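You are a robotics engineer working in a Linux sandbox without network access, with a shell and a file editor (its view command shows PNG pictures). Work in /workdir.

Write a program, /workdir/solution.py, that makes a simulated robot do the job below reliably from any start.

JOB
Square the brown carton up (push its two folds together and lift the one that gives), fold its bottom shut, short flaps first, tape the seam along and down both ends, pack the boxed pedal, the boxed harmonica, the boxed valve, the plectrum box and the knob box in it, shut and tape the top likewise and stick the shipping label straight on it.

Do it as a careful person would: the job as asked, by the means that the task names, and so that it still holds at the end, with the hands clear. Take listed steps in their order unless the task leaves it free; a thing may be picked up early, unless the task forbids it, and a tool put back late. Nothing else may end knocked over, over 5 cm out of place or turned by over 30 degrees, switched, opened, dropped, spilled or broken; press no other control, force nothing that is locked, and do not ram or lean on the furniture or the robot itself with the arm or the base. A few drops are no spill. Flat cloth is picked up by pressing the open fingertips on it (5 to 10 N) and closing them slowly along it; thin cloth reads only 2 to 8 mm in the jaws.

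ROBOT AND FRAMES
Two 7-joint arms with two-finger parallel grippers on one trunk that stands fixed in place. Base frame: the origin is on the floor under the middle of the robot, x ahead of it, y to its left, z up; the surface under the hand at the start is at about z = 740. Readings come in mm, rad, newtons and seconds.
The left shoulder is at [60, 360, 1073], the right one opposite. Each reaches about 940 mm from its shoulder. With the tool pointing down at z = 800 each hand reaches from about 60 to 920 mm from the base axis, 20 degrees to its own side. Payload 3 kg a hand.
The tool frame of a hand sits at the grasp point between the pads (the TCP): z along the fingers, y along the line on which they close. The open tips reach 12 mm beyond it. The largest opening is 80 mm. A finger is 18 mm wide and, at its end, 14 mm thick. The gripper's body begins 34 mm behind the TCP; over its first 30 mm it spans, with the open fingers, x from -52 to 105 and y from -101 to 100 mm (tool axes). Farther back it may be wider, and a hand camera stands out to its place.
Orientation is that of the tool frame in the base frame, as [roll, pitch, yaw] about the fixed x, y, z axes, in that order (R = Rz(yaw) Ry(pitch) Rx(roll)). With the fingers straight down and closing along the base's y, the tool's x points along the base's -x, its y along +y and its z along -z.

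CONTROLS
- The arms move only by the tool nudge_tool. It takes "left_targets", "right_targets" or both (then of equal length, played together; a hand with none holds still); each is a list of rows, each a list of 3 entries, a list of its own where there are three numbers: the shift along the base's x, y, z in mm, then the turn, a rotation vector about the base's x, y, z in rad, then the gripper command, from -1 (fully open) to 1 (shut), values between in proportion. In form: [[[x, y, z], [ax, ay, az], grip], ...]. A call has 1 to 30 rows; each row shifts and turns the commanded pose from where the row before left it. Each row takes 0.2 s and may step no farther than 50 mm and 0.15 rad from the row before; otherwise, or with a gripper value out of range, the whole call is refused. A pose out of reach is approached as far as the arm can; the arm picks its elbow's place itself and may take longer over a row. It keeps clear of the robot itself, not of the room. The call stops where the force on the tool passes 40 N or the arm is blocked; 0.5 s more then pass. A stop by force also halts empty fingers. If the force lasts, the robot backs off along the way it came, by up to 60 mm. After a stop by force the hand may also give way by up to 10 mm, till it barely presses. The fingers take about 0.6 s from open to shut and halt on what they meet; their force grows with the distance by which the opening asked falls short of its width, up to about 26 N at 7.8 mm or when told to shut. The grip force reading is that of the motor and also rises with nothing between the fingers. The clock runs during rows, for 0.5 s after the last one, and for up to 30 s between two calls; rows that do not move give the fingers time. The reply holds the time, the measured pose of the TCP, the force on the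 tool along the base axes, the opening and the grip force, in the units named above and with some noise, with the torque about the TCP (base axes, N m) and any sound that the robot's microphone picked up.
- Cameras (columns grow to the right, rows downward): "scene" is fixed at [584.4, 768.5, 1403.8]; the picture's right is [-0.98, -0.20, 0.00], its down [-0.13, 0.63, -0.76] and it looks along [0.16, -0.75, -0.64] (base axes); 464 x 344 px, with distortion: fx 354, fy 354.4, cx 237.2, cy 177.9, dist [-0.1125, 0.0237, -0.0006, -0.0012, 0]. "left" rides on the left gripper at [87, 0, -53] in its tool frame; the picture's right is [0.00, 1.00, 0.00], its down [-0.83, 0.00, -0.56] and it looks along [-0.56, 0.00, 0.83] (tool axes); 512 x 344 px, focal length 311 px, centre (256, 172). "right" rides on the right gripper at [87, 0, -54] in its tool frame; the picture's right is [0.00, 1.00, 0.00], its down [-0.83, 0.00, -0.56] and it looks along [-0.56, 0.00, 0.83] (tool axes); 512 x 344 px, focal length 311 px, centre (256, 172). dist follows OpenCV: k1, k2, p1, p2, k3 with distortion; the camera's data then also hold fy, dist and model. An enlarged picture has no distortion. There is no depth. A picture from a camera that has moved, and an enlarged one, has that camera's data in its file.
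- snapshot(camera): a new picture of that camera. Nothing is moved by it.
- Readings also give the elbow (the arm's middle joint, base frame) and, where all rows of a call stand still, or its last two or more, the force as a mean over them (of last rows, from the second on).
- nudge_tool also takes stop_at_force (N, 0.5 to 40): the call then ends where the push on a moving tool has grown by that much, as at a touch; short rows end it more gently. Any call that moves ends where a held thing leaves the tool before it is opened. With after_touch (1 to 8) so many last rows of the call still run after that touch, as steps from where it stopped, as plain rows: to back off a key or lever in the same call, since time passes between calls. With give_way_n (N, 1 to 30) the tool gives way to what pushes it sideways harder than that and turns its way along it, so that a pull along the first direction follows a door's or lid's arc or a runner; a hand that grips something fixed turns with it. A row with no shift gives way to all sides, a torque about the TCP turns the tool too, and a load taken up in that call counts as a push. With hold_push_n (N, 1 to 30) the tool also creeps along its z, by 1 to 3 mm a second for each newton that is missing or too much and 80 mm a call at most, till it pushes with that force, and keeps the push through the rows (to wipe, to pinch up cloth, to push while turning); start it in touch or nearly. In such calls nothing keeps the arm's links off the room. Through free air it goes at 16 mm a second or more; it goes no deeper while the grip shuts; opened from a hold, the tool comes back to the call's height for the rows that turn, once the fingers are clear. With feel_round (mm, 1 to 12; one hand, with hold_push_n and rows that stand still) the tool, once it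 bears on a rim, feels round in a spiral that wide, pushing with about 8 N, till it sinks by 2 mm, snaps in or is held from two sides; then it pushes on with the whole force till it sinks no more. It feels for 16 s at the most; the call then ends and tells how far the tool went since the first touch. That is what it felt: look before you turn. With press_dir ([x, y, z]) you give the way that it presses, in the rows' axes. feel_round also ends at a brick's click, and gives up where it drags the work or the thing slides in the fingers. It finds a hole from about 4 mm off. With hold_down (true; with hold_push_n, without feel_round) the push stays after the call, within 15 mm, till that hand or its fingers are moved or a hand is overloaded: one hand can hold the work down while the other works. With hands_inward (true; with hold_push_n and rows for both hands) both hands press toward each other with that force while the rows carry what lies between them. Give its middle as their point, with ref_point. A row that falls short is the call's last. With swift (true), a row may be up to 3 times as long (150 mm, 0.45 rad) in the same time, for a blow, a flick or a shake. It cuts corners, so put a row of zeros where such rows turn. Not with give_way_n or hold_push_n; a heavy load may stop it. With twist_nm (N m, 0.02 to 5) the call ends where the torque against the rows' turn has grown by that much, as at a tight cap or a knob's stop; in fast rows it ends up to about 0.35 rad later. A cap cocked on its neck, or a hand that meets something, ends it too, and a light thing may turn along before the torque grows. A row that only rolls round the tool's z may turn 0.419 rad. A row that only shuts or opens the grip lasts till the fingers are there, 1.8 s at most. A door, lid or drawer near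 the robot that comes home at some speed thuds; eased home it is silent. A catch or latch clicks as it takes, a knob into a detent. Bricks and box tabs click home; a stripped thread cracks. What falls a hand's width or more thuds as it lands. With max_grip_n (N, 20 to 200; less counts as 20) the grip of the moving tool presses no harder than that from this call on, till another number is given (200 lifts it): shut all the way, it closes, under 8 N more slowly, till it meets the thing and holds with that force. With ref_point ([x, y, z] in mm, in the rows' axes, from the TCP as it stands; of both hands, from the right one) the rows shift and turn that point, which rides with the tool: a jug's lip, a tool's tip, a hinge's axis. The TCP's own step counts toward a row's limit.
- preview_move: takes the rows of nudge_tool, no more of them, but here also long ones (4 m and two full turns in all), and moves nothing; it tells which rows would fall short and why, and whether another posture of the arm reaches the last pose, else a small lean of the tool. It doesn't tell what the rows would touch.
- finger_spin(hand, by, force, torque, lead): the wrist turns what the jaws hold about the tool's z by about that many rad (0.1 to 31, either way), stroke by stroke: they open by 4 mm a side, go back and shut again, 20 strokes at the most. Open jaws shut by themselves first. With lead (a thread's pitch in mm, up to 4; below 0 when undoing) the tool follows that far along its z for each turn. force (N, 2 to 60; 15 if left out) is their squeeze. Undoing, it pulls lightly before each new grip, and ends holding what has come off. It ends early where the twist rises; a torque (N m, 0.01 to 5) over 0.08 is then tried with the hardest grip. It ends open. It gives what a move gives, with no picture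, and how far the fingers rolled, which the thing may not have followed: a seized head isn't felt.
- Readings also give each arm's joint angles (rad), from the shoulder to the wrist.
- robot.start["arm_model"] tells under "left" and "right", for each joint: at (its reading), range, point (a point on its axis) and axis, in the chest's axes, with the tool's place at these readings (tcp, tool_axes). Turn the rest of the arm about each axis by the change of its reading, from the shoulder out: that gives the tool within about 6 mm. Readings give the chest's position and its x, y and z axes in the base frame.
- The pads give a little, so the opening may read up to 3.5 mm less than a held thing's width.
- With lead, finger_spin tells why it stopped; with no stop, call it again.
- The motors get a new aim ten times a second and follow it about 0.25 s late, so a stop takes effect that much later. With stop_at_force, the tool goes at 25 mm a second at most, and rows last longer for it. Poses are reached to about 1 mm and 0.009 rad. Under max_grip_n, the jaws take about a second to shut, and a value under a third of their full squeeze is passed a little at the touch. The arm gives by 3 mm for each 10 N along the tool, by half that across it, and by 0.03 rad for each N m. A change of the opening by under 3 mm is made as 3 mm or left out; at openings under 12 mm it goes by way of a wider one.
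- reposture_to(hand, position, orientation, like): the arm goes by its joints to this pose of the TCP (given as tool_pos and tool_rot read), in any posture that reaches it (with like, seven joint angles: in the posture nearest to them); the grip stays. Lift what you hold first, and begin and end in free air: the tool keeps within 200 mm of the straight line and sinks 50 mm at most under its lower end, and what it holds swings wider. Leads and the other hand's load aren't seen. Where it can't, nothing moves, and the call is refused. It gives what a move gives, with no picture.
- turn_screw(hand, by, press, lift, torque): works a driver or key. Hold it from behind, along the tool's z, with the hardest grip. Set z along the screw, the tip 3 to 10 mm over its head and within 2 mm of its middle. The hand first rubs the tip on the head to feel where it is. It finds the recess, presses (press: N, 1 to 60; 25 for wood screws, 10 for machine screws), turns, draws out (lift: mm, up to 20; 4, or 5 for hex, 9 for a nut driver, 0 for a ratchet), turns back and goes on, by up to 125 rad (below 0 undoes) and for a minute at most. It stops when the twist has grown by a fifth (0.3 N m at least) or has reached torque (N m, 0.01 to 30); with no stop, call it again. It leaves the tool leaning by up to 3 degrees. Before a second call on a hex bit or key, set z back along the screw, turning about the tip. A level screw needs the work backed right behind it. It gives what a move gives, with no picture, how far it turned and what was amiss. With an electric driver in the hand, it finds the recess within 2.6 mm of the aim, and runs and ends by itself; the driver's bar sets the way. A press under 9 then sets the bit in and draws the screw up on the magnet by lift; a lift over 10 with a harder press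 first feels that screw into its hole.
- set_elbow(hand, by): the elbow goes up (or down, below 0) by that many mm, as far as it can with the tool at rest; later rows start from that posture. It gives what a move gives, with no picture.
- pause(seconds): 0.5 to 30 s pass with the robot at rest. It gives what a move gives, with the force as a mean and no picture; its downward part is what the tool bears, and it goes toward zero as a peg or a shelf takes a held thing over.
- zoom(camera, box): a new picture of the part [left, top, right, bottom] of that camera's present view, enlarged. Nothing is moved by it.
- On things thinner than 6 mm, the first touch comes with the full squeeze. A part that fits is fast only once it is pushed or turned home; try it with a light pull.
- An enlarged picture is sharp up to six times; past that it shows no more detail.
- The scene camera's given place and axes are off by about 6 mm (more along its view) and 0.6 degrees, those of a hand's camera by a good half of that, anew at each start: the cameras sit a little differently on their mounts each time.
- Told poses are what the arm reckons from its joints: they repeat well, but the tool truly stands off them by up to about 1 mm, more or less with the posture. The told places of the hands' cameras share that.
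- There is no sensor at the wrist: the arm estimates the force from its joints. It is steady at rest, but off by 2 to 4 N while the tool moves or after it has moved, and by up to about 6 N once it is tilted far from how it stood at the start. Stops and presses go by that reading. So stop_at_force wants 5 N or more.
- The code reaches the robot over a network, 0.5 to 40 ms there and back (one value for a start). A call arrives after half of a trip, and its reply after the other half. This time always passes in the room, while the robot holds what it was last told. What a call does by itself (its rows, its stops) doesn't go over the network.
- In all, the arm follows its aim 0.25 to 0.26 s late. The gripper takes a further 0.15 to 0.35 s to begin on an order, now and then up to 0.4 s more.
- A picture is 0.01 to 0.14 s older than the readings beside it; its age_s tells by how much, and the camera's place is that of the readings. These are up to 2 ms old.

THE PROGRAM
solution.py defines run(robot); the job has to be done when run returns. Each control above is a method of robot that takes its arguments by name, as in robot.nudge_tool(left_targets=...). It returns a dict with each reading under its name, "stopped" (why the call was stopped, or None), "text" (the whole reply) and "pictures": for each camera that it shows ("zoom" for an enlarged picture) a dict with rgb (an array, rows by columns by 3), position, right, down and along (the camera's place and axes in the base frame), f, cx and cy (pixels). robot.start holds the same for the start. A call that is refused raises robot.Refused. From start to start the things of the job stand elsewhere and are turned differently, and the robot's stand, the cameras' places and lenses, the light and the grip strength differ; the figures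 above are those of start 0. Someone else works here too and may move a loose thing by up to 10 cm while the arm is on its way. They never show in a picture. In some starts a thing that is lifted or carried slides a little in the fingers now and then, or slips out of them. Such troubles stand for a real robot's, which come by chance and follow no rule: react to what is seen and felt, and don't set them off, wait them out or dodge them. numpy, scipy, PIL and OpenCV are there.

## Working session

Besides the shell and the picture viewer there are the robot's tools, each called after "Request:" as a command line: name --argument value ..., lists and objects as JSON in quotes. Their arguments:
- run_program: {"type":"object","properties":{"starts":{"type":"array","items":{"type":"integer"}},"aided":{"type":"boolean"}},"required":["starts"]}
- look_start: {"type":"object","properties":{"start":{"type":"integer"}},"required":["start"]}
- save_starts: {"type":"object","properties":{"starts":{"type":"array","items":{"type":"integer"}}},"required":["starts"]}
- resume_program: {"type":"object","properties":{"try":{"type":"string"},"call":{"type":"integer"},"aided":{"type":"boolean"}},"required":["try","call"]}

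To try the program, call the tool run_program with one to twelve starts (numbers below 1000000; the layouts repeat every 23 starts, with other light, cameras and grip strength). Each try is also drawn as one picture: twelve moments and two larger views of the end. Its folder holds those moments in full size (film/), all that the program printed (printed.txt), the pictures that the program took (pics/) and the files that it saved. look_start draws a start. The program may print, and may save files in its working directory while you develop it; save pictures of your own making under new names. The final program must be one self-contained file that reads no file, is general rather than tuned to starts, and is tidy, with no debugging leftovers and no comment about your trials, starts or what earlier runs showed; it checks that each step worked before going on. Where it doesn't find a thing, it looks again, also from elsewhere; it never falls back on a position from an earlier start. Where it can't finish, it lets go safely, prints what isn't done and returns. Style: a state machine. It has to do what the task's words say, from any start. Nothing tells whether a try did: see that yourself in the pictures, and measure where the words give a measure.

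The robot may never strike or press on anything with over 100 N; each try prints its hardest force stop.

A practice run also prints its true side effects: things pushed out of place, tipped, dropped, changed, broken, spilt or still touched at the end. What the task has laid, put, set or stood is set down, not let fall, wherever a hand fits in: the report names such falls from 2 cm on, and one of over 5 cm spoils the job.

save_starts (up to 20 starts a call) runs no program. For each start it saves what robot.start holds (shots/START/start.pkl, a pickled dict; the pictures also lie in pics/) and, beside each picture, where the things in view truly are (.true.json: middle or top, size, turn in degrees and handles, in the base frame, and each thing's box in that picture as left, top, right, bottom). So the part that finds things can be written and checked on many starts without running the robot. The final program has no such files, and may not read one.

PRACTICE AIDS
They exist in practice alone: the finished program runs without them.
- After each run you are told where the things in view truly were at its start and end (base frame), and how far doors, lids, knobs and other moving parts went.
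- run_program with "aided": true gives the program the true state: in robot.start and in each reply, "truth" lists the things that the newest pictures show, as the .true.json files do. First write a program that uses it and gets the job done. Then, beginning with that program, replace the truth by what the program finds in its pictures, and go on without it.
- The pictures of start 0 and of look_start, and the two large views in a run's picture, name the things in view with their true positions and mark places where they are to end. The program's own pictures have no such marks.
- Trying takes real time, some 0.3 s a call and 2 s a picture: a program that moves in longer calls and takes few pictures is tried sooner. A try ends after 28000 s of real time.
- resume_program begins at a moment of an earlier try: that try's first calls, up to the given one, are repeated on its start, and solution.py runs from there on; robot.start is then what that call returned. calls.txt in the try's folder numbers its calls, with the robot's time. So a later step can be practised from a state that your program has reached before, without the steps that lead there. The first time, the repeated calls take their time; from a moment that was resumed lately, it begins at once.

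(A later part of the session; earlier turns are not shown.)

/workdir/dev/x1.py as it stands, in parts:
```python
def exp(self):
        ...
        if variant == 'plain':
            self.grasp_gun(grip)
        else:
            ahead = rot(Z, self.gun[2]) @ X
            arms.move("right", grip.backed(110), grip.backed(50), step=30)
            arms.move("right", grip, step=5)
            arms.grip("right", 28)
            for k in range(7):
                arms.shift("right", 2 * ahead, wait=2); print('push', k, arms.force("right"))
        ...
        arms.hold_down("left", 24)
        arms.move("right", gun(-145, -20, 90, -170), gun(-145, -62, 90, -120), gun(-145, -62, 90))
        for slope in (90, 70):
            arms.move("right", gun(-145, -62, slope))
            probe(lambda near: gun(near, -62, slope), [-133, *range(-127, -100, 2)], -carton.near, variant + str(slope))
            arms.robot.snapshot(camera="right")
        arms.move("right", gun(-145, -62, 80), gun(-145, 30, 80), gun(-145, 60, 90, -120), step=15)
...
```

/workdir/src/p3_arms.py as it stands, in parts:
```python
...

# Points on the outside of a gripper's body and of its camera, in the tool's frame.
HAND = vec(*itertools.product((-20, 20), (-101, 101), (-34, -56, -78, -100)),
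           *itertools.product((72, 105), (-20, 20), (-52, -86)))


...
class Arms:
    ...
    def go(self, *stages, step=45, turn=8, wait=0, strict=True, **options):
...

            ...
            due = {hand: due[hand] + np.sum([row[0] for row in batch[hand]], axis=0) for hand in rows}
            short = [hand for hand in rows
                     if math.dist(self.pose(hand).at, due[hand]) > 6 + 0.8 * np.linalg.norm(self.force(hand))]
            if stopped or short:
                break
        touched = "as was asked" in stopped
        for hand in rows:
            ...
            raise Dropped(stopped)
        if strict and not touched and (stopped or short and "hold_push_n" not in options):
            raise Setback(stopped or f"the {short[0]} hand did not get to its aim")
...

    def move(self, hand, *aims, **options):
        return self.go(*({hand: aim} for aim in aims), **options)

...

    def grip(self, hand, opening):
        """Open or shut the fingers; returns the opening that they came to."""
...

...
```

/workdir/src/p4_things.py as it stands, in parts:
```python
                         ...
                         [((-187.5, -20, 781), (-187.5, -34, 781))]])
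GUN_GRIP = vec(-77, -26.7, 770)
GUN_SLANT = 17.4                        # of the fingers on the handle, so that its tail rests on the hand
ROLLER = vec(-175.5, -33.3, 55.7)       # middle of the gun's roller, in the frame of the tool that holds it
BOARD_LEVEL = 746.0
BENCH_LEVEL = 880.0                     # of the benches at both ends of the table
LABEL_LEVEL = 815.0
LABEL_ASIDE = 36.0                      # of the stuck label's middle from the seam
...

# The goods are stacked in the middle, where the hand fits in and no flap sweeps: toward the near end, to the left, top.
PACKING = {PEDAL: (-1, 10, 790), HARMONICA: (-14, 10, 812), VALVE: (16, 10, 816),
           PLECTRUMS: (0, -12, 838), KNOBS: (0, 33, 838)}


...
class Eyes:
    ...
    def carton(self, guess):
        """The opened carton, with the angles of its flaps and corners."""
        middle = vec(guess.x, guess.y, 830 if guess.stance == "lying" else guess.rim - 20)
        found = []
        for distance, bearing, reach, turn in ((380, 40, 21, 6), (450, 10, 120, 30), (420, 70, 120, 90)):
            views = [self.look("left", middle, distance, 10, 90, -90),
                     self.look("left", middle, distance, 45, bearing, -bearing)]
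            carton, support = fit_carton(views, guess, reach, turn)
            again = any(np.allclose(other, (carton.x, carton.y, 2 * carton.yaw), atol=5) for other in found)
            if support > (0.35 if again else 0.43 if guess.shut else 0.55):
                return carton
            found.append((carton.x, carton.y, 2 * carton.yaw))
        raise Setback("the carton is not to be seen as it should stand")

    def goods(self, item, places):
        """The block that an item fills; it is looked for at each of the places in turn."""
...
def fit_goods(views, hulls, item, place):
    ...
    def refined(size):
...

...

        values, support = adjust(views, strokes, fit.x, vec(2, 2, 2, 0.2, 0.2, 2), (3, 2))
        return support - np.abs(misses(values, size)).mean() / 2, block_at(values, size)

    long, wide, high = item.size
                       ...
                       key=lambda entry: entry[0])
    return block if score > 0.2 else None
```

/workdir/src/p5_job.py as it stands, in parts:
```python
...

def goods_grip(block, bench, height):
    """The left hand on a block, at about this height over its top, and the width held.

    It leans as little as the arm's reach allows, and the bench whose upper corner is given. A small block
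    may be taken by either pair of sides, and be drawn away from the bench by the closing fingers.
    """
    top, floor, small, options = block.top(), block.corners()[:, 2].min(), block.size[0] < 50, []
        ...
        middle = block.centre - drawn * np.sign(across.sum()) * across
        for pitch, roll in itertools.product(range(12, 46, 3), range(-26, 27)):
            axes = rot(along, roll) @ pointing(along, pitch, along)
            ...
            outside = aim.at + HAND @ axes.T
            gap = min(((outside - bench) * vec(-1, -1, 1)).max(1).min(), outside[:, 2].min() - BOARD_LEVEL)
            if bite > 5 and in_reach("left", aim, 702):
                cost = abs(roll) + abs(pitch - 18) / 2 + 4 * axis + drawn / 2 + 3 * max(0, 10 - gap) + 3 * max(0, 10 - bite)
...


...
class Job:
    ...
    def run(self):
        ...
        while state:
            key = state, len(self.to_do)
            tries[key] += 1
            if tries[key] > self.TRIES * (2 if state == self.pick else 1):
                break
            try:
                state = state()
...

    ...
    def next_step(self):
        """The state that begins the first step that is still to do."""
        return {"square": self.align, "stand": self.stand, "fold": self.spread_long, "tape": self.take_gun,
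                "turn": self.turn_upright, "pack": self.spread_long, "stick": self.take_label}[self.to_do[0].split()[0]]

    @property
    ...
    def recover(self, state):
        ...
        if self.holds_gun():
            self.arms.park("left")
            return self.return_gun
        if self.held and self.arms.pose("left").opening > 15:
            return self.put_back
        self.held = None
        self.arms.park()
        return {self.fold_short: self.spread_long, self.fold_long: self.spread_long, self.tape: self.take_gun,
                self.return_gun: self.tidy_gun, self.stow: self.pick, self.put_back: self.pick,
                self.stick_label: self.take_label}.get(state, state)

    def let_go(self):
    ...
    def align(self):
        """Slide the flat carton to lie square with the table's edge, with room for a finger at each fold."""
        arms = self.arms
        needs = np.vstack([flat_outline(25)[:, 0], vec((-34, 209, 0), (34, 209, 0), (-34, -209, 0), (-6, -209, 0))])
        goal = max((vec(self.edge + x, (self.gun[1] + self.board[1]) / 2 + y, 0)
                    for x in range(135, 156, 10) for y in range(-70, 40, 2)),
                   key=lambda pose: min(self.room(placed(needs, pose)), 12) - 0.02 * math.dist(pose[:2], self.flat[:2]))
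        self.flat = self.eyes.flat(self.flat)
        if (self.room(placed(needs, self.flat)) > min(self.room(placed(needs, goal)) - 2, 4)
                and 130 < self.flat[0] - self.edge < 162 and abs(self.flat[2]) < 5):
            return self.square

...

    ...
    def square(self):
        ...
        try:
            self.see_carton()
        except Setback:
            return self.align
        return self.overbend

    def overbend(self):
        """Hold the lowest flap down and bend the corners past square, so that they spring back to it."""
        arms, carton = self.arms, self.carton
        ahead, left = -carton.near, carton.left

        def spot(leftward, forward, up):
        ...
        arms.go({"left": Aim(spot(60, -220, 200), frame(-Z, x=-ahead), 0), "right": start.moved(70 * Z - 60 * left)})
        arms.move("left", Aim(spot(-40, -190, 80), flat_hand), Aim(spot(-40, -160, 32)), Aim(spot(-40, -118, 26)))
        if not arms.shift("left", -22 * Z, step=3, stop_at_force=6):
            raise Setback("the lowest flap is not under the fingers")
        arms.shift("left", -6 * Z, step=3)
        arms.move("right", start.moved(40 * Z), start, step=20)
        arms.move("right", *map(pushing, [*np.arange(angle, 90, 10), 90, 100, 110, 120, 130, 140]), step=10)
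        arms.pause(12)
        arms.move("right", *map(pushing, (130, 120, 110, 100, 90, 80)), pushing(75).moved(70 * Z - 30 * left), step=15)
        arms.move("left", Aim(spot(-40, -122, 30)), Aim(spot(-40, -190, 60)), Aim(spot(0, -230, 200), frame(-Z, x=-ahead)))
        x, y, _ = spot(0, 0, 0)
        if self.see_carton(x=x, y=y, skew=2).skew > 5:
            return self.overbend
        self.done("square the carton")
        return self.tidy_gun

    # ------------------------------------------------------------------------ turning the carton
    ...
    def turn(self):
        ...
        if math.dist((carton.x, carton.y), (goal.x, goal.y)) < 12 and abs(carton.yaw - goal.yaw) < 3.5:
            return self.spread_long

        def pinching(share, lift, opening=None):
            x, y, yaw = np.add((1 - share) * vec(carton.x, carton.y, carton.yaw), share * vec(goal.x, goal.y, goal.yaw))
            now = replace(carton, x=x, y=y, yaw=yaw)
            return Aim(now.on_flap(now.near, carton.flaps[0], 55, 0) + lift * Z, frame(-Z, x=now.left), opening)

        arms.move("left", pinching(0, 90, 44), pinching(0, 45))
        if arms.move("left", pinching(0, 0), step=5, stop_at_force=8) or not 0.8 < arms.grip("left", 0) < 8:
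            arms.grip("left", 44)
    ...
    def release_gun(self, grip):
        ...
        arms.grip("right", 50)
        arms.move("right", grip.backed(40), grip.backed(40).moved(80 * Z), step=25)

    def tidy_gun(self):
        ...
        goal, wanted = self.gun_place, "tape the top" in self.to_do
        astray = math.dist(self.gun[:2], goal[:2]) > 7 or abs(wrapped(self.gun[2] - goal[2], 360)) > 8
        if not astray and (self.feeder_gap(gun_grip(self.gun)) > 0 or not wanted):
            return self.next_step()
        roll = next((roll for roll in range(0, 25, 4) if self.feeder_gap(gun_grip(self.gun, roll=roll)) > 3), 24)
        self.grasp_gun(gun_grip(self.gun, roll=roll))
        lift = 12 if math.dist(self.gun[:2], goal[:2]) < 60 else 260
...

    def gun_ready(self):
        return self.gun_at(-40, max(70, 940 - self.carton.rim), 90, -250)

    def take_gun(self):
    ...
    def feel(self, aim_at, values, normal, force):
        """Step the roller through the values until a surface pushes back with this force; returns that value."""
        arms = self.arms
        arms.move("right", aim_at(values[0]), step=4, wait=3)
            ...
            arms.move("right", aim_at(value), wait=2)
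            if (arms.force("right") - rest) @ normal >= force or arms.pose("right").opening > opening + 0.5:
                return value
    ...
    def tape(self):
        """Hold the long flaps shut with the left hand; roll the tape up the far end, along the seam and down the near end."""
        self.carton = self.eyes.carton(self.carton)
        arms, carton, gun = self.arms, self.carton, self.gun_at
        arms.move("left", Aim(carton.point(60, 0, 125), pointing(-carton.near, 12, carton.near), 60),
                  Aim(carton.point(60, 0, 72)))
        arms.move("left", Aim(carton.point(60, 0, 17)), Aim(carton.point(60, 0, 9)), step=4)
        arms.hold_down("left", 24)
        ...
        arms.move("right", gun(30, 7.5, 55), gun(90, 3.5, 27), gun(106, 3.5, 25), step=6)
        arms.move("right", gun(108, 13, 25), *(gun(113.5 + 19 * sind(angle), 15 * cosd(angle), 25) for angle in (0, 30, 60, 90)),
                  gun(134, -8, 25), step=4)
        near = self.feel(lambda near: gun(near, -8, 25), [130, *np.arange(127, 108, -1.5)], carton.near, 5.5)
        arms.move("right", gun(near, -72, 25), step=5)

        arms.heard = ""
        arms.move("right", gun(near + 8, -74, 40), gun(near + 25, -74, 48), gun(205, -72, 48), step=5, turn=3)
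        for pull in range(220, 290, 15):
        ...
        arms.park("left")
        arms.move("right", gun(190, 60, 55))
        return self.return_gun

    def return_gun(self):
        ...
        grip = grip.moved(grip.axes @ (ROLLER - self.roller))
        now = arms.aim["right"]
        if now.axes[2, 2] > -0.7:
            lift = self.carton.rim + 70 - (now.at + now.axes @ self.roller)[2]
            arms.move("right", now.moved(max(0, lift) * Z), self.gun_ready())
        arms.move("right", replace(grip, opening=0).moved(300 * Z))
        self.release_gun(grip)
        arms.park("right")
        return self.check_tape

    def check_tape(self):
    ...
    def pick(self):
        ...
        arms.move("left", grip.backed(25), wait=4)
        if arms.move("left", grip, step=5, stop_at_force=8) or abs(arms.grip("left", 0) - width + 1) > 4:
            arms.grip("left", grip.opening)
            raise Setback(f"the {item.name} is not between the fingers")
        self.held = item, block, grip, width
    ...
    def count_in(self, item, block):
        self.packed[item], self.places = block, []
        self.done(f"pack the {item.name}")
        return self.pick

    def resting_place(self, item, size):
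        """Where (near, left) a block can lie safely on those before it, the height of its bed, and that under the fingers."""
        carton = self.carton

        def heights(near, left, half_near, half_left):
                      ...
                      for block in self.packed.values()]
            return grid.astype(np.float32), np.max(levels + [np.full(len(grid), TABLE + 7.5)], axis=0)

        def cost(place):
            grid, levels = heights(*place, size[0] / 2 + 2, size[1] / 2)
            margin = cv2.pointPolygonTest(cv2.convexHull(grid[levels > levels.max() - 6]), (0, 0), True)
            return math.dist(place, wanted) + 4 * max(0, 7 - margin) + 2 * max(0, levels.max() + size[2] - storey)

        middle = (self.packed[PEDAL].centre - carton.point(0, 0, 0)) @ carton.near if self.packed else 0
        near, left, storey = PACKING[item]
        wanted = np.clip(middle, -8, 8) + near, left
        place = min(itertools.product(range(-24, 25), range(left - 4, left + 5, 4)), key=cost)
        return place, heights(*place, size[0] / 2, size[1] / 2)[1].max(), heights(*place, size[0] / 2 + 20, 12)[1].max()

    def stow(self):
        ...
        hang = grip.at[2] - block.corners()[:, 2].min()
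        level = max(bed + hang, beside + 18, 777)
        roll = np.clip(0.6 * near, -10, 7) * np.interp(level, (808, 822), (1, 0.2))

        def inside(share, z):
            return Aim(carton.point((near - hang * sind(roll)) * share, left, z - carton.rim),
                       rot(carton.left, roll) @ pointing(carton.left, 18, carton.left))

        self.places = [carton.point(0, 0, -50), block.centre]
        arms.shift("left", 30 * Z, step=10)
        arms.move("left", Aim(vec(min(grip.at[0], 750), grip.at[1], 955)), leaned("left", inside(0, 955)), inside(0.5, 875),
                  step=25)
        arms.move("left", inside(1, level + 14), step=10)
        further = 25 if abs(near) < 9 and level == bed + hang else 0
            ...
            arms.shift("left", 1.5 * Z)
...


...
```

```bash
cd /workdir
cp -r src tmp/src_ctx9; python3 - <<'E'
exec(open('dev/sub.py').read())
sub('src/p3_arms.py',
("""# Points on the outside of a gripper's body and of its camera, in the tool's frame.
HAND = vec(*itertools.product((-20, 20), (-101, 101), (-34, -56, -78, -100)),
           *itertools.product((72, 105), (-20, 20), (-52, -86)))
""","""# Points on the outside of a gripper's body, its camera and its wrist, in the tool's frame.
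HAND = vec(*itertools.product((-20, 20), (-101, 101), (-34, -56, -78, -100)),
           *itertools.product((72, 105), (-20, 20), (-52, -86)),
           *itertools.product((-52,), (-17, 17), (-48, -86, -110, -135, -160)))
"""),
("""            short = [hand for hand in rows
                     if math.dist(self.pose(hand).at, due[hand]) > 6 + 0.8 * np.linalg.norm(self.force(hand))]
            if stopped or short:
                break
""","""            short = [] if stopped or "hold_push_n" in options else self.short_of(due)
            if stopped or short:
                break
"""),
("""(stopped or short and "hold_push_n" not in options):""","""(stopped or short):"""),
("""    def move(self, hand, *aims, **options):""","""    def short_of(self, due):
        \"\"\"The hands that are not at these places, even when given time to get there.\"\"\"
        def short():
            return [hand for hand, at in due.items()
                    if math.dist(self.pose(hand).at, at) > 8 + 0.8 * np.linalg.norm(self.force(hand))]

        if short():
            self.pause(1)
        return short()

    def move(self, hand, *aims, **options):"""),
("""    def grip(self, hand, opening):""","""    def touch_down(self, hand, aim, force=6):
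        \"\"\"Go slowly toward an aim, and ease off if something is met on the way; returns whether it was.\"\"\"
        touched = self.move(hand, aim, step=3, stop_at_force=force)
        if touched:
            self.shift(hand, 1.5 * Z)
        return touched

    def grip(self, hand, opening):"""))

sub('src/p4_things.py',
("GUN_GRIP = vec(-77, -26.7, 770)\n","GUN_GRIP = vec(-69, -26.7, 770)        # with a finger against the roll, which keeps the gun from twisting\n"),
("ROLLER = vec(-175.5, -33.3, 55.7) ","ROLLER = vec(-167.9, -33.3, 53.3) "),
("BOARD_LEVEL = 746.0\n","BOARD_LEVEL = 746.0\nFLOOR_LEVEL = 743.5                     # in the middle of the upright carton\n"),
("""# The goods are stacked in the middle, where the hand fits in and no flap sweeps: toward the near end, to the left, top.
PACKING = {PEDAL: (-1, 10, 790), HARMONICA: (-14, 10, 812), VALVE: (16, 10, 816),
           PLECTRUMS: (0, -12, 838), KNOBS: (0, 33, 838)}
""","""# The goods are stacked in the middle, where the hand fits in and no flap sweeps. For each: how far it lies
# toward the near end from the pedal, how far to the left of the seam, and how high it may reach.
PACKING = {PEDAL: (0, 10, 790), HARMONICA: (-14, 10, 812), VALVE: (13, 10, 816),
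           PLECTRUMS: (1, -12, 838), KNOBS: (1, 33, 838)}
"""),
("""        return support - np.abs(misses(values, size)).mean() / 2, block_at(values, size)
""","""        unusual = 0.1 * (size != item.size) + 0.01 * math.hypot(*values[3:5])
        return support - np.abs(misses(values, size)).mean() / 2 - unusual, block_at(values, size)
"""),
("    return block if score > 0.2 else None","    return block if score > 0.1 else None"),
("""        middle = vec(guess.x, guess.y, 830 if guess.stance == "lying" else guess.rim - 20)
        found = []
""","""        middle = vec(guess.x, guess.y, 830 if guess.stance == "lying" else guess.rim - 20)
        found, guesses = [], [guess]
"""),
("""            carton, support = fit_carton(views, guess, reach, turn)
""","""            carton, support = max((fit_carton(views, trial, reach, turn) for trial in guesses), key=lambda fit: fit[1])
"""),
("""            found.append((carton.x, carton.y, 2 * carton.yaw))
""","""            found.append((carton.x, carton.y, 2 * carton.yaw))
            if guess.stance == "lying":
                guesses = [replace(guess, skew=skew) for skew in (2, 30, 58)]
"""))

sub('src/p5_job.py',
("def goods_grip(block, bench, height):","def goods_grip(block, height, bench, flap):"),
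("""    It leans as little as the arm's reach allows, and the bench whose upper corner is given. A small block
    may be taken by either pair of sides, and be drawn away from the bench by the closing fingers.
""","""    It leans as the arm's reach demands, the bench on its left and the carton's flap on its right, whose upper
    corners are given. A small block may be taken by either pair of sides, and be drawn away from the bench
    by the closing fingers.
"""),
("itertools.product(range(12, 46, 3), range(-26, 27))","itertools.product(range(0, 46, 3), range(-26, 27))"),
("""            gap = min(((outside - bench) * vec(-1, -1, 1)).max(1).min(), outside[:, 2].min() - BOARD_LEVEL)
""","""            gap = min(((outside - bench) * vec(-1, -1, 1)).max(1).min(), (outside - flap).max(1).min(),
                      outside[:, 2].min() - BOARD_LEVEL)
"""),
("""            key = state, len(self.to_do)
            tries[key] += 1
            if tries[key] > self.TRIES * (2 if state == self.pick else 1):
                break
""","""            key = state, self.to_do[0]
            tries[key] += 1
            if tries[key] > self.TRIES * (2 if state in (self.pick, self.tidy_gun) else 1):
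                if state != self.tidy_gun or self.next_step() in (self.tidy_gun, self.take_gun):
                    break
                state = self.next_step()
"""),
("""        return {"square": self.align, "stand": self.stand, "fold": self.spread_long, "tape": self.take_gun,
                "turn": self.turn_upright, "pack": self.spread_long, "stick": self.take_label}[self.to_do[0].split()[0]]
""","""        states = {"stand": self.stand, "fold": self.spread_long, "tape": self.take_gun, "turn": self.turn_upright,
                  "pack": self.spread_long, "stick": self.take_label, "put": self.tidy_gun}
        return states[self.to_do[0].split()[0]] if self.to_do else None
"""),
("""        return {self.fold_short: self.spread_long, self.fold_long: self.spread_long, self.tape: self.take_gun,
                self.return_gun: self.tidy_gun, self.stow: self.pick, self.put_back: self.pick,
                self.stick_label: self.take_label}.get(state, state)
""","""        return {self.align: self.overbend if self.carton else self.align, self.square: self.align,
                self.fold_short: self.spread_long, self.fold_long: self.spread_long, self.take_gun: self.tidy_gun,
                self.tape: self.check_tape, self.return_gun: self.check_tape, self.stow: self.pick,
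                self.put_back: self.pick, self.stick_label: self.take_label}.get(state, state)
"""),
("""        try:
            self.see_carton()
        except Setback:
            return self.align
        return self.overbend
""","""        return self.overbend
"""),
("""        arms, carton = self.arms, self.carton
        ahead, left = -carton.near, carton.left
""","""        try:
            arms, carton = self.arms, self.see_carton()
        except Setback:
            return self.align
        if carton.skew < 6:
            self.done("square the carton")
            return self.tidy_gun
        ahead, left = -carton.near, carton.left
"""),
("""        arms.move("left", Aim(spot(-40, -190, 80), flat_hand), Aim(spot(-40, -160, 32)), Aim(spot(-40, -118, 26)))
        if not arms.shift("left", -22 * Z, step=3, stop_at_force=6):
            raise Setback("the lowest flap is not under the fingers")
        arms.shift("left", -6 * Z, step=3)
        arms.move("right", start.moved(40 * Z), start, step=20)
        arms.move("right", *map(pushing, [*np.arange(angle, 90, 10), 90, 100, 110, 120, 130, 140]), step=10)
        arms.pause(12)
        arms.move("right", *map(pushing, (130, 120, 110, 100, 90, 80)), pushing(75).moved(70 * Z - 30 * left), step=15)
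        arms.move("left", Aim(spot(-40, -122, 30)), Aim(spot(-40, -190, 60)), Aim(spot(0, -230, 200), frame(-Z, x=-ahead)))
        x, y, _ = spot(0, 0, 0)
        if self.see_carton(x=x, y=y, skew=2).skew > 5:
            return self.overbend
        self.done("square the carton")
        return self.tidy_gun
""","""        arms.move("left", Aim(spot(-40, -190, 80), flat_hand), Aim(spot(-40, -160, 32)))
        try:
            arms.move("left", Aim(spot(-40, -118, 26)))
            if not arms.shift("left", -22 * Z, step=3, stop_at_force=6):
                raise Setback("the lowest flap is not under the fingers")
            arms.shift("left", -6 * Z, step=3)
            arms.move("right", start.moved(40 * Z), start, step=20)
            for angles in ([*np.arange(angle, 90, 10), 90], [100, 110, 120, 130, 140]):
                arms.move("right", *map(pushing, angles), step=10, strict=False)
            arms.pause(12)
            arms.move("right", *map(pushing, (130, 120, 110, 100, 90, 80)), pushing(75).moved(70 * Z - 30 * left), step=15)
        finally:
            arms.move("left", Aim(spot(-40, -122, 30)), Aim(spot(-40, -190, 60)),
                      Aim(spot(0, -230, 200), frame(-Z, x=-ahead)))
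        x, y, _ = spot(0, 0, 0)
        self.carton = replace(carton, x=x, y=y, skew=2)
        return self.overbend
"""),
("""        arms = self.arms
        arms.move("right", grip.backed(110), replace(grip.backed(60), opening=80), step=30)
        if not self.eyes.gun_lies_at(self.gun):
            raise Setback("the tape gun has been moved")
        arms.move("right", grip.backed(50), wait=3)
        if arms.move("right", grip, step=5, stop_at_force=8) or not 19 < arms.grip("right", 0) < 27:
            arms.grip("right", 50)
            raise Setback("the gun's handle is not between the fingers")
""","""        \"\"\"Put the fingers round the handle, slide them up against the roll, and shut them.\"\"\"
        arms, ahead = self.arms, rot(Z, self.gun[2]) @ X
        behind = grip.moved(-9 * ahead)
        arms.move("right", behind.backed(110), replace(behind.backed(60), opening=80), step=30)
        if not self.eyes.gun_lies_at(self.gun):
            raise Setback("the tape gun has been moved")
        if "put the tape gun back" not in self.to_do:
            self.to_do.append("put the tape gun back")
        arms.move("right", behind.backed(50), wait=3)
        if not arms.move("right", behind, step=5, stop_at_force=8):
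            arms.grip("right", 28)
            arms.move("right", Aim(grip.at + 4 * ahead), step=2)
            if 19 < arms.grip("right", 0) < 27:
                return
        arms.grip("right", 50)
        raise Setback("the gun's handle is not between the fingers")
"""),
("""        arms.move("right", grip.backed(40), grip.backed(40).moved(80 * Z), step=25)
""","""        arms.move("right", grip.backed(40), grip.backed(40).moved(80 * Z), step=15)
"""),
("""        astray = math.dist(self.gun[:2], goal[:2]) > 7 or abs(wrapped(self.gun[2] - goal[2], 360)) > 8
        if not astray and (self.feeder_gap(gun_grip(self.gun)) > 0 or not wanted):
            return self.next_step()
""","""        astray = math.dist(self.gun[:2], goal[:2]) > 7 or abs(wrapped(self.gun[2] - goal[2], 360)) > 8
        if not astray and (self.feeder_gap(gun_grip(self.gun)) > 0 or not wanted):
            self.done("put the tape gun back")
            return self.next_step()
"""),
("""    def gun_ready(self):
        return self.gun_at(-40, max(70, 940 - self.carton.rim), 90, -250)
""","""    def gun_swing(self, grip):
        \"\"\"Aims from over the gun's place to where it hangs beside the carton, with the roller kept low.\"\"\"
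        ends = grip.moved(60 * Z), self.gun_at(-110, 805 - self.carton.rim, 80, -180)
        rollers = np.linspace(*(aim.at + aim.axes @ self.roller for aim in ends), 6)
        turns = turning("right", ends[0].axes, ends[1].axes, 5).as_matrix()
        return [Aim(roller - axes @ self.roller, axes, 0) for roller, axes in zip(rollers, turns)]
"""),
("""        self.grasp_gun(grip)
        self.roller = ROLLER
        arms.shift("right", 90 * Z, step=15)
        arms.shift("right", 210 * Z)
        arms.move("right", self.gun_ready())
        return self.tape
""","""        self.carton = self.eyes.carton(self.carton)
        self.grasp_gun(grip)
        self.roller = ROLLER
        return self.tape
"""),
("""        arms = self.arms
        arms.park("left")
        self.gun = self.eyes.gun(self.gun)
        grip = gun_grip(self.gun)
        if self.feeder_gap(grip) <= 0""","""        self.arms.park("left")
        self.gun = self.eyes.gun(self.gun)
        grip = gun_grip(self.gun)
        if self.feeder_gap(grip) <= 0"""),
("""        \"\"\"Step the roller through the values until a surface pushes back with this force; returns that value.\"\"\"
""","""        \"\"\"Step the roller through the values until it pushes with this force, or pries the jaws; returns that value.\"\"\"
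"""),
("opening > opening + 0.5:","opening > opening + 0.3:"),
("""        self.carton = self.eyes.carton(self.carton)
        arms, carton, gun = self.arms, self.carton, self.gun_at
""","""        arms, carton, gun = self.arms, self.carton, self.gun_at
"""),
("""        arms.move("right", gun(-145, -20, 90, -170), gun(-145, -62, 90, -120), gun(-145, -62, 90))
        far = self.feel(lambda near: gun(near, -62, 90), [-131, *np.arange(-124, -105, 1.5)], -carton.near, 4.5)
        arms.move("right", gun(far, -4, 90), step=5)
        arms.move("right", gun(far - 6, 8, 90), gun(-118, 22, 90), gun(-103, 26, 90), step=4)
""","""        arms.move("right", *self.gun_swing(gun_grip(self.gun)), gun(-145, -74, 80, -130), gun(-145, -74, 80), step=25)
        far = self.feel(lambda near: gun(near, -74, 80), [-135, *np.arange(-126, -100, 2)], -carton.near, 7)
        arms.move("right", gun(far + 2, -74, 80), gun(far + 5, -4, 80), step=6)
        arms.move("right", gun(far - 8, 6, 82), gun(-118, 22, 90), gun(-103, 26, 90), step=4)
"""),
("""        arms.move("right", gun(108, 13, 25), *(gun(113.5 + 19 * sind(angle), 15 * cosd(angle), 25) for angle in (0, 30, 60, 90)),
                  gun(134, -8, 25), step=4)
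        near = self.feel(lambda near: gun(near, -8, 25), [130, *np.arange(127, 108, -1.5)], carton.near, 5.5)
        arms.move("right", gun(near, -72, 25), step=5)

        arms.heard = ""
        arms.move("right", gun(near + 8, -74, 40),""","""        corner = [gun(113.5 + 19 * sind(angle), 15 * cosd(angle), 25) for angle in (0, 30, 60, 90)]
        arms.move("right", gun(108, 13, 25), *corner, gun(134, -8, 13), step=4)
        near = self.feel(lambda near: gun(near, -8, 13), [131, *np.arange(128, 108, -1)], carton.near, 6.5)
        arms.move("right", gun(near - 1, -8, 13), gun(near - 2, -74, 13), step=5)

        arms.heard = ""
        arms.move("right", gun(near + 6, -74, 15), gun(near + 10, -74, 40),"""),
("""        now = arms.aim["right"]
        if now.axes[2, 2] > -0.7:
            lift = self.carton.rim + 70 - (now.at + now.axes @ self.roller)[2]
            arms.move("right", now.moved(max(0, lift) * Z), self.gun_ready())
        arms.move("right", replace(grip, opening=0).moved(300 * Z))
        self.release_gun(grip)
""","""        now = arms.aim["right"]
        if now.axes[2, 2] > -0.7:
            roller = now.at + now.axes @ self.roller - self.carton.point(0, 0, 0)
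            if roller @ self.carton.left > -125:
                up = max(roller[2], 45 if self.carton.shut else 85)
                arms.move("right", now.moved((up - roller[2]) * Z), self.gun_at(-40, up, 80, -180))
            arms.move("right", *self.gun_swing(grip)[::-1], step=25)
        self.release_gun(grip)
"""),
("""        arms.move("right", gun(190, 60, 55))
        return self.return_gun
""","""        arms.move("right", gun(190, 45, 55))
        self.carton = replace(carton, flaps=SHUT)
        return self.return_gun
"""),
("""            return self.spread_long
        block = self.eyes.goods(item, self.places + [vec(*self.board[:2], 770), self.carton.point(0, 0, -50)])
        if self.holds(block):
            return self.count_in(item, block)
        block = block.resting_on((BOARD_LEVEL, TABLE))
        grip, width = goods_grip(block, vec(self.edge + 222, self.left_end + 10, BENCH_LEVEL), 1 if item is VALVE else -3)
""","""            return self.spread_long
        carton = self.see_carton()
        block = self.eyes.goods(item, self.places + [vec(*self.board[:2], 770), carton.point(0, 0, -50)])
        if self.holds(block):
            return self.count_in(item, block)
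        block = block.resting_on((BOARD_LEVEL, TABLE))
        grip, width = goods_grip(block, 2 if item is VALVE else -3, vec(self.edge + 222, self.left_end + 10, BENCH_LEVEL),
                                 carton.blocks()[2].corners().max(0))
"""),
("""        if arms.move("left", grip, step=5, stop_at_force=8) or abs(arms.grip("left", 0) - width + 1) > 4:
""","""        arms.move("left", grip, step=5, stop_at_force=8)
        if math.dist(arms.pose("left").at, grip.at) > 5 or not -5 < arms.grip("left", 0) - width < 10:
"""),
("""        self.packed[item], self.places = block, []
""","""        self.packed[item] = block.resting_on([FLOOR_LEVEL, *(under.top() for under in self.packed.values())])
        self.places = []
"""),
("""    def resting_place(self, item, size):
        \"\"\"Where (near, left) a block can lie safely on those before it, the height of its bed, and that under the fingers.\"\"\"
""","""    def planned_place(self, item):
        \"\"\"Where (near, left) an item belongs in the stack.\"\"\"
        middle = (self.packed[PEDAL].centre - self.carton.point(0, 0, 0)) @ self.carton.near if self.packed else -3
        return np.clip(middle, -9, 6) + PACKING[item][0], PACKING[item][1]

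    def resting_place(self, item, size):
        \"\"\"Where (near, left) a block can lie safely on those before it, the height of its bed, and that under the fingers.\"\"\"
"""),
("np.full(len(grid), TABLE + 7.5)","np.full(len(grid), FLOOR_LEVEL)"),
("""            grid, levels = heights(*place, size[0] / 2 + 2, size[1] / 2)
            margin = cv2.pointPolygonTest(cv2.convexHull(grid[levels > levels.max() - 6]), (0, 0), True)
            return math.dist(place, wanted) + 4 * max(0, 7 - margin) + 2 * max(0, levels.max() + size[2] - storey)

        middle = (self.packed[PEDAL].centre - carton.point(0, 0, 0)) @ carton.near if self.packed else 0
        near, left, storey = PACKING[item]
        wanted = np.clip(middle, -8, 8) + near, left
        place = min(itertools.product(range(-24, 25), range(left - 4, left + 5, 4)), key=cost)
""","""            grid, levels = heights(*place, size[0] / 2 + 4, size[1] / 2)
            margin = cv2.pointPolygonTest(cv2.convexHull(grid[levels > levels.max() - 6]), (0, 0), True)
            top = levels.max() + size[2]
            swept = abs(place[0]) + size[0] / 2 - np.interp(top, (783, 809, 833), (55, 38, 31))
            return math.dist(place, wanted) + 3 * max(0, 7 - margin) + 4 * max(0, top - PACKING[item][2]) + 5 * max(0, swept)

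        wanted = self.planned_place(item)
        place = min(itertools.product(range(-24, 25), range(wanted[1] - 4, wanted[1] + 5, 4)), key=cost)
"""),
("""        level = max(bed + hang, beside + 18, 777)
        roll = np.clip(0.6 * near, -10, 7) * np.interp(level, (808, 822), (1, 0.2))

        def inside(share, z):
            return Aim(carton.point((near - hang * sind(roll)) * share, left, z - carton.rim),
                       rot(carton.left, roll) @ pointing(carton.left, 18, carton.left))

        self.places = [carton.point(0, 0, -50), block.centre]
        arms.shift("left", 30 * Z, step=10)
        arms.move("left", Aim(vec(min(grip.at[0], 750), grip.at[1], 955)), leaned("left", inside(0, 955)), inside(0.5, 875),
                  step=25)
        arms.move("left", inside(1, level + 14), step=10)
        further = 25 if abs(near) < 9 and level == bed + hang else 0
        if arms.move("left", inside(1, max(level - further, 775)), step=3, stop_at_force=6):
            arms.shift("left", 1.5 * Z)
        if abs(arms.pose("left").opening - width + 1) > 4:
            raise Dropped(f"the {item.name} has left the fingers")
        arms.grip("left", width + 10)
        self.held = None
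        arms.move("left", inside(0.5, 875), step=10)
        arms.move("left", leaned("left", inside(0, 955)))
        block = Block(carton.point(near, left, bed + size[2] / 2 - carton.rim), rot(Z, carton.yaw), size)
""","""
        def inside(near, z):
            roll = np.interp(near, (-18, -6, 8, 16), (-12, 0, 0, 7))
            return Aim(carton.point(near, left, z - carton.rim), rot(carton.left, roll) @ pointing(carton.left, 18, carton.left))

        self.places = [carton.point(0, 0, -50), block.centre]
        arms.shift("left", 30 * Z, step=10)
        arms.move("left", Aim(vec(min(grip.at[0], 750), grip.at[1], 955)), leaned("left", inside(0, 955)), inside(near, 875),
                  step=25)
        arms.move("left", inside(near, max(bed + hang, beside + 16, 777) + 14), step=10)
        arms.touch_down("left", inside(near, 775))
        if item is VALVE and beside > bed + 10:     # slide it onto the pedal, with the harmonica before it
            near = np.clip(self.planned_place(item)[0], near - 12, near)
            arms.move("left", inside(near, arms.aim["left"].at[2] + 3), step=2)
            arms.touch_down("left", inside(near, 775))
        if arms.pose("left").opening < 15:
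            raise Dropped(f"the {item.name} has left the fingers")
        set_down = abs(arms.pose("left").at[2] - hang - bed) < 7
        arms.grip("left", arms.pose("left").opening + 10)
        self.held = None
        arms.move("left", inside(near, 875), step=10)
        arms.move("left", leaned("left", inside(0, 955)))
        block = Block(carton.point(near, left, (bed if set_down else FLOOR_LEVEL) + size[2] / 2 - carton.rim),
                      rot(Z, carton.yaw), size)
"""),
("""            self.done("stick the label on")
        return None
""","""            self.done("stick the label on")
            return self.next_step()
        return None
"""))
E
python3 dev/b.py final; cat dev/dry.py | head -120; cat dev/replay.py
```

```text
"""dry run of src/ on layouts: python3 dev/dry.py 0 3 12"""
import os, sys, pickle, glob, builtins
sys.path.insert(0,'/workdir/dev'); import kin
for f in sorted(glob.glob('/workdir/src/p*.py')): exec(compile(open(f).read(),f,'exec'))
L=pickle.load(open('/workdir/dev/layouts.pkl','rb'))
class Fake:
    class Refused(Exception): pass
    def __init__(s, st, T, edge):
        s.start=st; s.q={h:np.array(st[h+'_joint angles']) for h in SIDE}; s.n=s.t=s.pics=0; s.T=T; s.edge=edge; s.state=''; s.worst={}
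        s.cmd={h:kin.fk(h,s.q[h])[:2] for h in SIDE}; s.open={h:80 for h in SIDE}; s.width={h:0 for h in SIDE}; s.gone=set()
    def rep(s, stopped=None):
        s.n+=1; r=dict(time_s=s.t,stopped=stopped,text='heard: snap'); d=abs(s.cmd['left'][0][1]-s.cmd['right'][0][1])/2
        for h in SIDE:
            p,R=s.cmd[h]; f=max(0,(135 if s.state=='stand' else 100)-d)*SIDE[h]*(s.state in('stand','turn_upright'))
            r.update({h+'_tool_pos':p.tolist(),h+'_tool_rot':Rotation.from_matrix(R).as_euler('xyz').tolist(),h+'_force':[0,f,0],h+'_opening':max(s.open[h],s.width[h]) if s.open[h]<1 else s.open[h],h+'_joint angles':s.q[h].round(2).tolist()})
        return r
    def flag(s,k,bad,msg):
        fr=sys._getframe(2)
        while fr and (not fr.f_code.co_filename.endswith(('p5_job.py','p4_things.py')) or fr.f_code.co_name in('look','snap')): fr=fr.f_back
        k=(s.state,k)
        if bad>0 and bad>s.worst.get(k,(0,))[0]: s.worst[k]=(bad,'%s:%d %s'%(fr.f_code.co_name,fr.f_lineno,msg))
    def boxes(s):
        B=[('table',vec(s.edge+400,0,700),0,(800,3000,80)),*[('poster',vec(s.edge+475+.57*k,215+s.sy,750+k),0,(100,430,20)) for k in range(0,260,20)],('Lbench',vec(s.edge+225+300,450+s.sy+300,678),0,(600,600,400)),('Rbench',vec(s.edge+350-400,-566+s.sy-300,671),0,(800,600,400))]
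        for n,t in s.T.items():
            if n in s.gone: continue
            if 'box' in n or n in('goods board','label feeder'): B.append((n,vec(*t['centre']),t['yaw'],t['size']))
        if 'gun' not in s.gone:
            g=s.gun; B+=[('roll',placed(vec(0,0,767),g),g[2]+a,(108,40,54)) for a in(0,45,90,135)]+[('handle',placed(vec(-120,-27,769),g),g[2],(135,22,32)),('nose',placed(vec(70,-45,767),g),g[2],(100,55,54))]
        return B
    def nudge_tool(s,left_targets=None,right_targets=None,**kw):
        B=s.boxes()
        for i in range(len(left_targets or right_targets)):
            for h,rows in(('left',left_targets),('right',right_targets)):
                if not rows: continue
                d,rv,g=rows[i]; assert np.linalg.norm(d)<=50 and np.linalg.norm(rv)<=.15,(s.state,d,rv)
                p,R=s.cmd[h]; s.cmd[h]=(p+d,Rotation.from_rotvec(rv).as_matrix()@R); s.open[h]=40*(1-g)
                s.q[h],e,a=kin.ik(h,*s.cmd[h],s.q[h]); pt=kin.fk(h,s.q[h])[3]; sw=np.linalg.norm(pt[4]-pt[0])
                lo,hi=np.array(kin._M[h]['range']).T; m=np.minimum(s.q[h]-lo,hi-s.q[h])
                s.flag(h,max(e-1,a-1,(sw-705)/5,(.05-m.min())*20),'%s %s err %.0f/%.0f SW %.0f j%d %.2f'%(h[0],s.cmd[h][0].round(),e,a,sw,m.argmin()+1,m.min()))
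            c={h:kin.cloud(h,s.q[h],s.open[h]) for h in SIDE}
            if math.dist(s.cmd['left'][0],s.cmd['right'][0])<450:
                g=kin.gap(c['left'],c['right']); w=kin.which(c['left'],c['right']) if g<42 else ''; s.flag('gap',(9 if set(w.split('/'))<={'body','finger'} else 42)-g,'hands %.0f %s'%(g,w))
            if 'gun' in s.gone:
                c['gun']=kin.gun_cloud(*s.cmd['right']); g=kin.gap(c['left'],c['gun']); s.flag('gungap',15-g,'left-gun %.0f'%g)
            for h,(P,r) in c.items():
                if (P[:,2]-r).min()>900 and P[:,0].max()<s.edge+370: continue
                if h!='gun': k=np.r_[np.arange(len(kin._BODY)),np.arange(len(P)-21,len(P))]; P,r=P[k],r[k]
                for n,cen,yaw,size in B:
                    if h=='gun' and n=='table': continue
                    d=np.abs((P-cen)@rot(Z,yaw))-vec(*size)/2; d=(np.linalg.norm(np.maximum(d,0),axis=1)+np.minimum(d.max(1),0)-r); s.flag(h+n,(20 if 'bench' in n else 3)-d.min(),'%s-%s %.0f'%(h,n,d.min()))
        s.t+=.5+.2*len(left_targets or right_targets)
        if s.state in os.environ.get('Q','').split(): print(s.state,*['%s %s %s'%(h[0],s.cmd[h][0].round(),s.q[h].round(1)) for h,rows in(('left',left_targets),('right',right_targets)) if rows])
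        if s.state==os.environ.get('END'): sys.exit()
        return s.rep('as was asked' if 'stop_at_force' in kw and s.state in('align','overbend') else None)
    def reposture_to(s,hand,position,orientation,like=None):
        s.cmd[hand]=(np.array(position),Rotation.from_euler('xyz',orientation).as_matrix()); s.q[hand],e,a=kin.ik(hand,*s.cmd[hand],like,it=100); s.rp=getattr(s,'rp',0)+1; return s.rep()
    def pause(s,seconds): s.t+=seconds; return s.rep()
class Done(Exception): pass
class Stub(Eyes):
    def snap(s,hand): s.arms.robot.pics+=1
    def look(s,*a):
        Eyes.look(s,*a); s.left-=1
        if s.left==0: raise Done
    def upto(s,n,name,*a):
        s.left=n
        try: getattr(Eyes,name)(s,*a)
        except Done: pass
        s.left=-1
    def flat(s,guess):
        s.upto(1,'flat',guess); r=s.arms.robot; c=r.T['brown carton']
        return (guess if getattr(r,'aligned',0) else vec(*placed(vec(0,-75,0),(*c['centre'][:2],c['yaw']+90))[:2],c['yaw']+90))
    def calibrate(s,hand,flat): s.upto(3,'calibrate',hand,flat); return flat
    def board(s,flat): s.upto(1,'board',flat); g=s.arms.robot.T['goods board']; return vec(*g['centre'][:2],wrapped(g['yaw']+90,180)),vec(s.arms.robot.edge,440+s.arms.robot.sy,0)
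    def gun(s,guess): s.upto(1,'gun',guess); return s.arms.robot.gun
    def label(s,guess,d): s.upto(1,'label',guess,d); g=s.arms.robot.T['shipping label']; return vec(*g['centre'][:2],g['yaw']+90)
    def gun_lies_at(s,pose): s.arms.robot.width['right']=21.8; return True
    def lies_at(s,item,block): s.arms.robot.width['left']=goods_grip(block,vec(s.arms.robot.edge+225,450+s.arms.robot.sy,880),1 if item is VALVE else -3)[1]; return True
    def carton(s,guess): s.upto(2,'carton',guess); s.arms.robot.width['left']=3; return guess
    def stuck_label(s,c): s.upto(1,'stuck_label',c); return vec(*c.point(0,36,0)[:2],c.yaw)
    def tape_cover(s,c): s.upto(2,'tape_cover',c); return 1,1,1
    def goods(s,item,places):
        r=s.arms.robot; g=r.T[item.name]; b=r.put[item.name] if item.name in r.gone else Block(vec(*g['centre']),rot(Z,g['yaw']),item.size)
        s.upto(1,'goods',item,places); Eyes.look(s,'left',b.centre,230 if b.centre[2]<775 else 260,18,90,-90); return b
class J(Job):
    def feel(s,aim_at,values,normal,force):
        v={4.5:-115,7:8.8,5.5:120}[force]; s.arms.move('right',aim_at(values[0]),aim_at(v)); s.arms.robot.n+=6; return v
    def grasp_gun(s,grip): Job.grasp_gun(s,grip); s.arms.robot.gone.add('gun')
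    def release_gun(s,grip): Job.release_gun(s,grip); r=s.arms.robot; r.gone.discard('gun'); r.gun=s.gun
    def stow(s):
        item,block,grip,w=s.held; r=s.arms.robot; r.gone.add(item.name); (n,l),bed,_=s.resting_place(item,(w,block.size[0]+block.size[1]-w,block.size[2]))
        r.put[item.name]=Block(s.carton.point(n,l,bed+item.size[2]/2-s.carton.rim),rot(Z,s.carton.yaw+90*(w==item.size[1])),item.size); r.log.append('%d,%d'%(n,l)); return Job.stow(s)
for a in sys.argv[1:]:
    i=int(a); T=dict(L[i]); st=pickle.load(open(f'/workdir/shots/{i}/start.pkl','rb')); lab=T['shipping label']
    T.setdefault('red tape gun',dict(centre=[700,lab['centre'][1]+165],yaw=0)); v=T['boxed valve']; p=T['boxed pedal']; d=unit(vec(*v['centre'][:2])-p['centre'][:2])
    T.setdefault('goods board',dict(centre=[*(vec(*p['centre'][:2])+110*d),744],yaw=v['yaw'],size=[170,310,9]))
    T['label feeder']=dict(centre=placed(vec(26,0,777.5),(*lab['centre'][:2],lab['yaw']+90)),yaw=lab['yaw'],size=[120,118,75])
    edge=560 if max(T['brown carton']['centre'][0],T['red tape gun']['centre'][0])>738 else 510
    r=Fake(st,T,edge); g=T['red tape gun']; r.gun=vec(*placed(vec(35,11,0),(*g['centre'][:2],g['yaw']))[:2],g['yaw']); r.put={}; r.log=[]; r.sy=[0,-1,-1,0,2,0,-1,-1,0,2,0,1,-2,-1,0,0,-2,-1,0,1,-1,-2,0][i]*50
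    j=J(r); j.eyes=Stub(j.arms); state=j.survey; k=0
    while state and k<70:
        r.state=state.__name__; k+=1; r.log+=[r.state] if r.state in('align',) else []; g0=r.gun; state=state()
        if r.state=='align': r.aligned=1
        if r.gun is not g0 and r.state=='tidy_gun': r.log.append('shift%s'%(r.gun-g0).round())
    print('==',i,'edge',edge,'calls',r.n,'pics',r.pics,'t %.0f'%r.t,'rep',getattr(r,'rp',0),'flat',j.flat.round(),*r.log,j.to_do or '')
    for (s_,k_),(b,m) in r.worst.items(): print('   ',s_,m)
"""replay.py name[,name] runglob [firstcall] : rerun vision offline"""
import glob, sys, time, os
sys.path.insert(0,'/workdir/dev'); from pics import pics, load
for f in sorted(glob.glob('/workdir/src/p*.py')): exec(compile(open(f).read(),f,'exec'))
array=np.array; float32=np.float32; np.set_printoptions(precision=1,suppress=True,linewidth=200)
src=open('/workdir/dev/tail2.py').read(); exec(src[src.index('def fmt'):src.index('def true_of')]); exec(src[src.index('def numbers'):src.index('def watch')])
class Out(Exception): pass
class Rep(Eyes):
    def look(s,hand,*a): return s.snap(hand)
    def snap(s,hand):
        if not s.files: raise Out
        s.used+=1; return View(load(s.files.pop(0)),s.mount[hand])
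def entries(pattern,names):
    for run in sorted(glob.glob('/workdir/runs/'+pattern)):
        if not os.path.exists(run+'/vision.txt'): continue
        P=pics(run); base=int(open(run+'/states.txt').read()[1:].split(',')[0])
        for l in open(run+'/vision.txt'):
            e=eval(l)
            if e['name'] in names and e['pics']:
                E=Rep(None); E.mount=e['mount']; E.brown=e['brown']; E.files=[P[c+base] for c,_ in e['pics'] if c+base in P]; E.used=0; e['run']=os.path.basename(run); e['call']=e['pics'][0][0]+base
                yield e,E
if __name__=='__main__':
    for e,E in entries(sys.argv[2],sys.argv[1].split(',')):
        if len(sys.argv)>3 and str(e['call']) not in sys.argv[3:]: continue
        t=time.process_time()
        try: got=getattr(E,e['name'])(*e['args']); r=numbers(got)
        except (Out,Setback): got=r=None
        err=None if r is None or e['truth'] is None else r-numbers(e['truth'])
        if err is not None and e['name']=='goods': err[3]=wrapped(err[3],180)
        if err is None or np.abs(err).max()>float(os.environ.get('TOL',0)) or E.used>2:
            print(e['run'],e['call'],e['name'],getattr(e['args'][0],'name',getattr(e['args'][0],'stance','')),'FAIL' if r is None else fmt(r),'' if err is None else 'err '+fmt(err),fmt(got[1]) if e['name']=='board' and got else '','pics',E.used,'%.1fs'%(time.process_time()-t),flush=True)
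```

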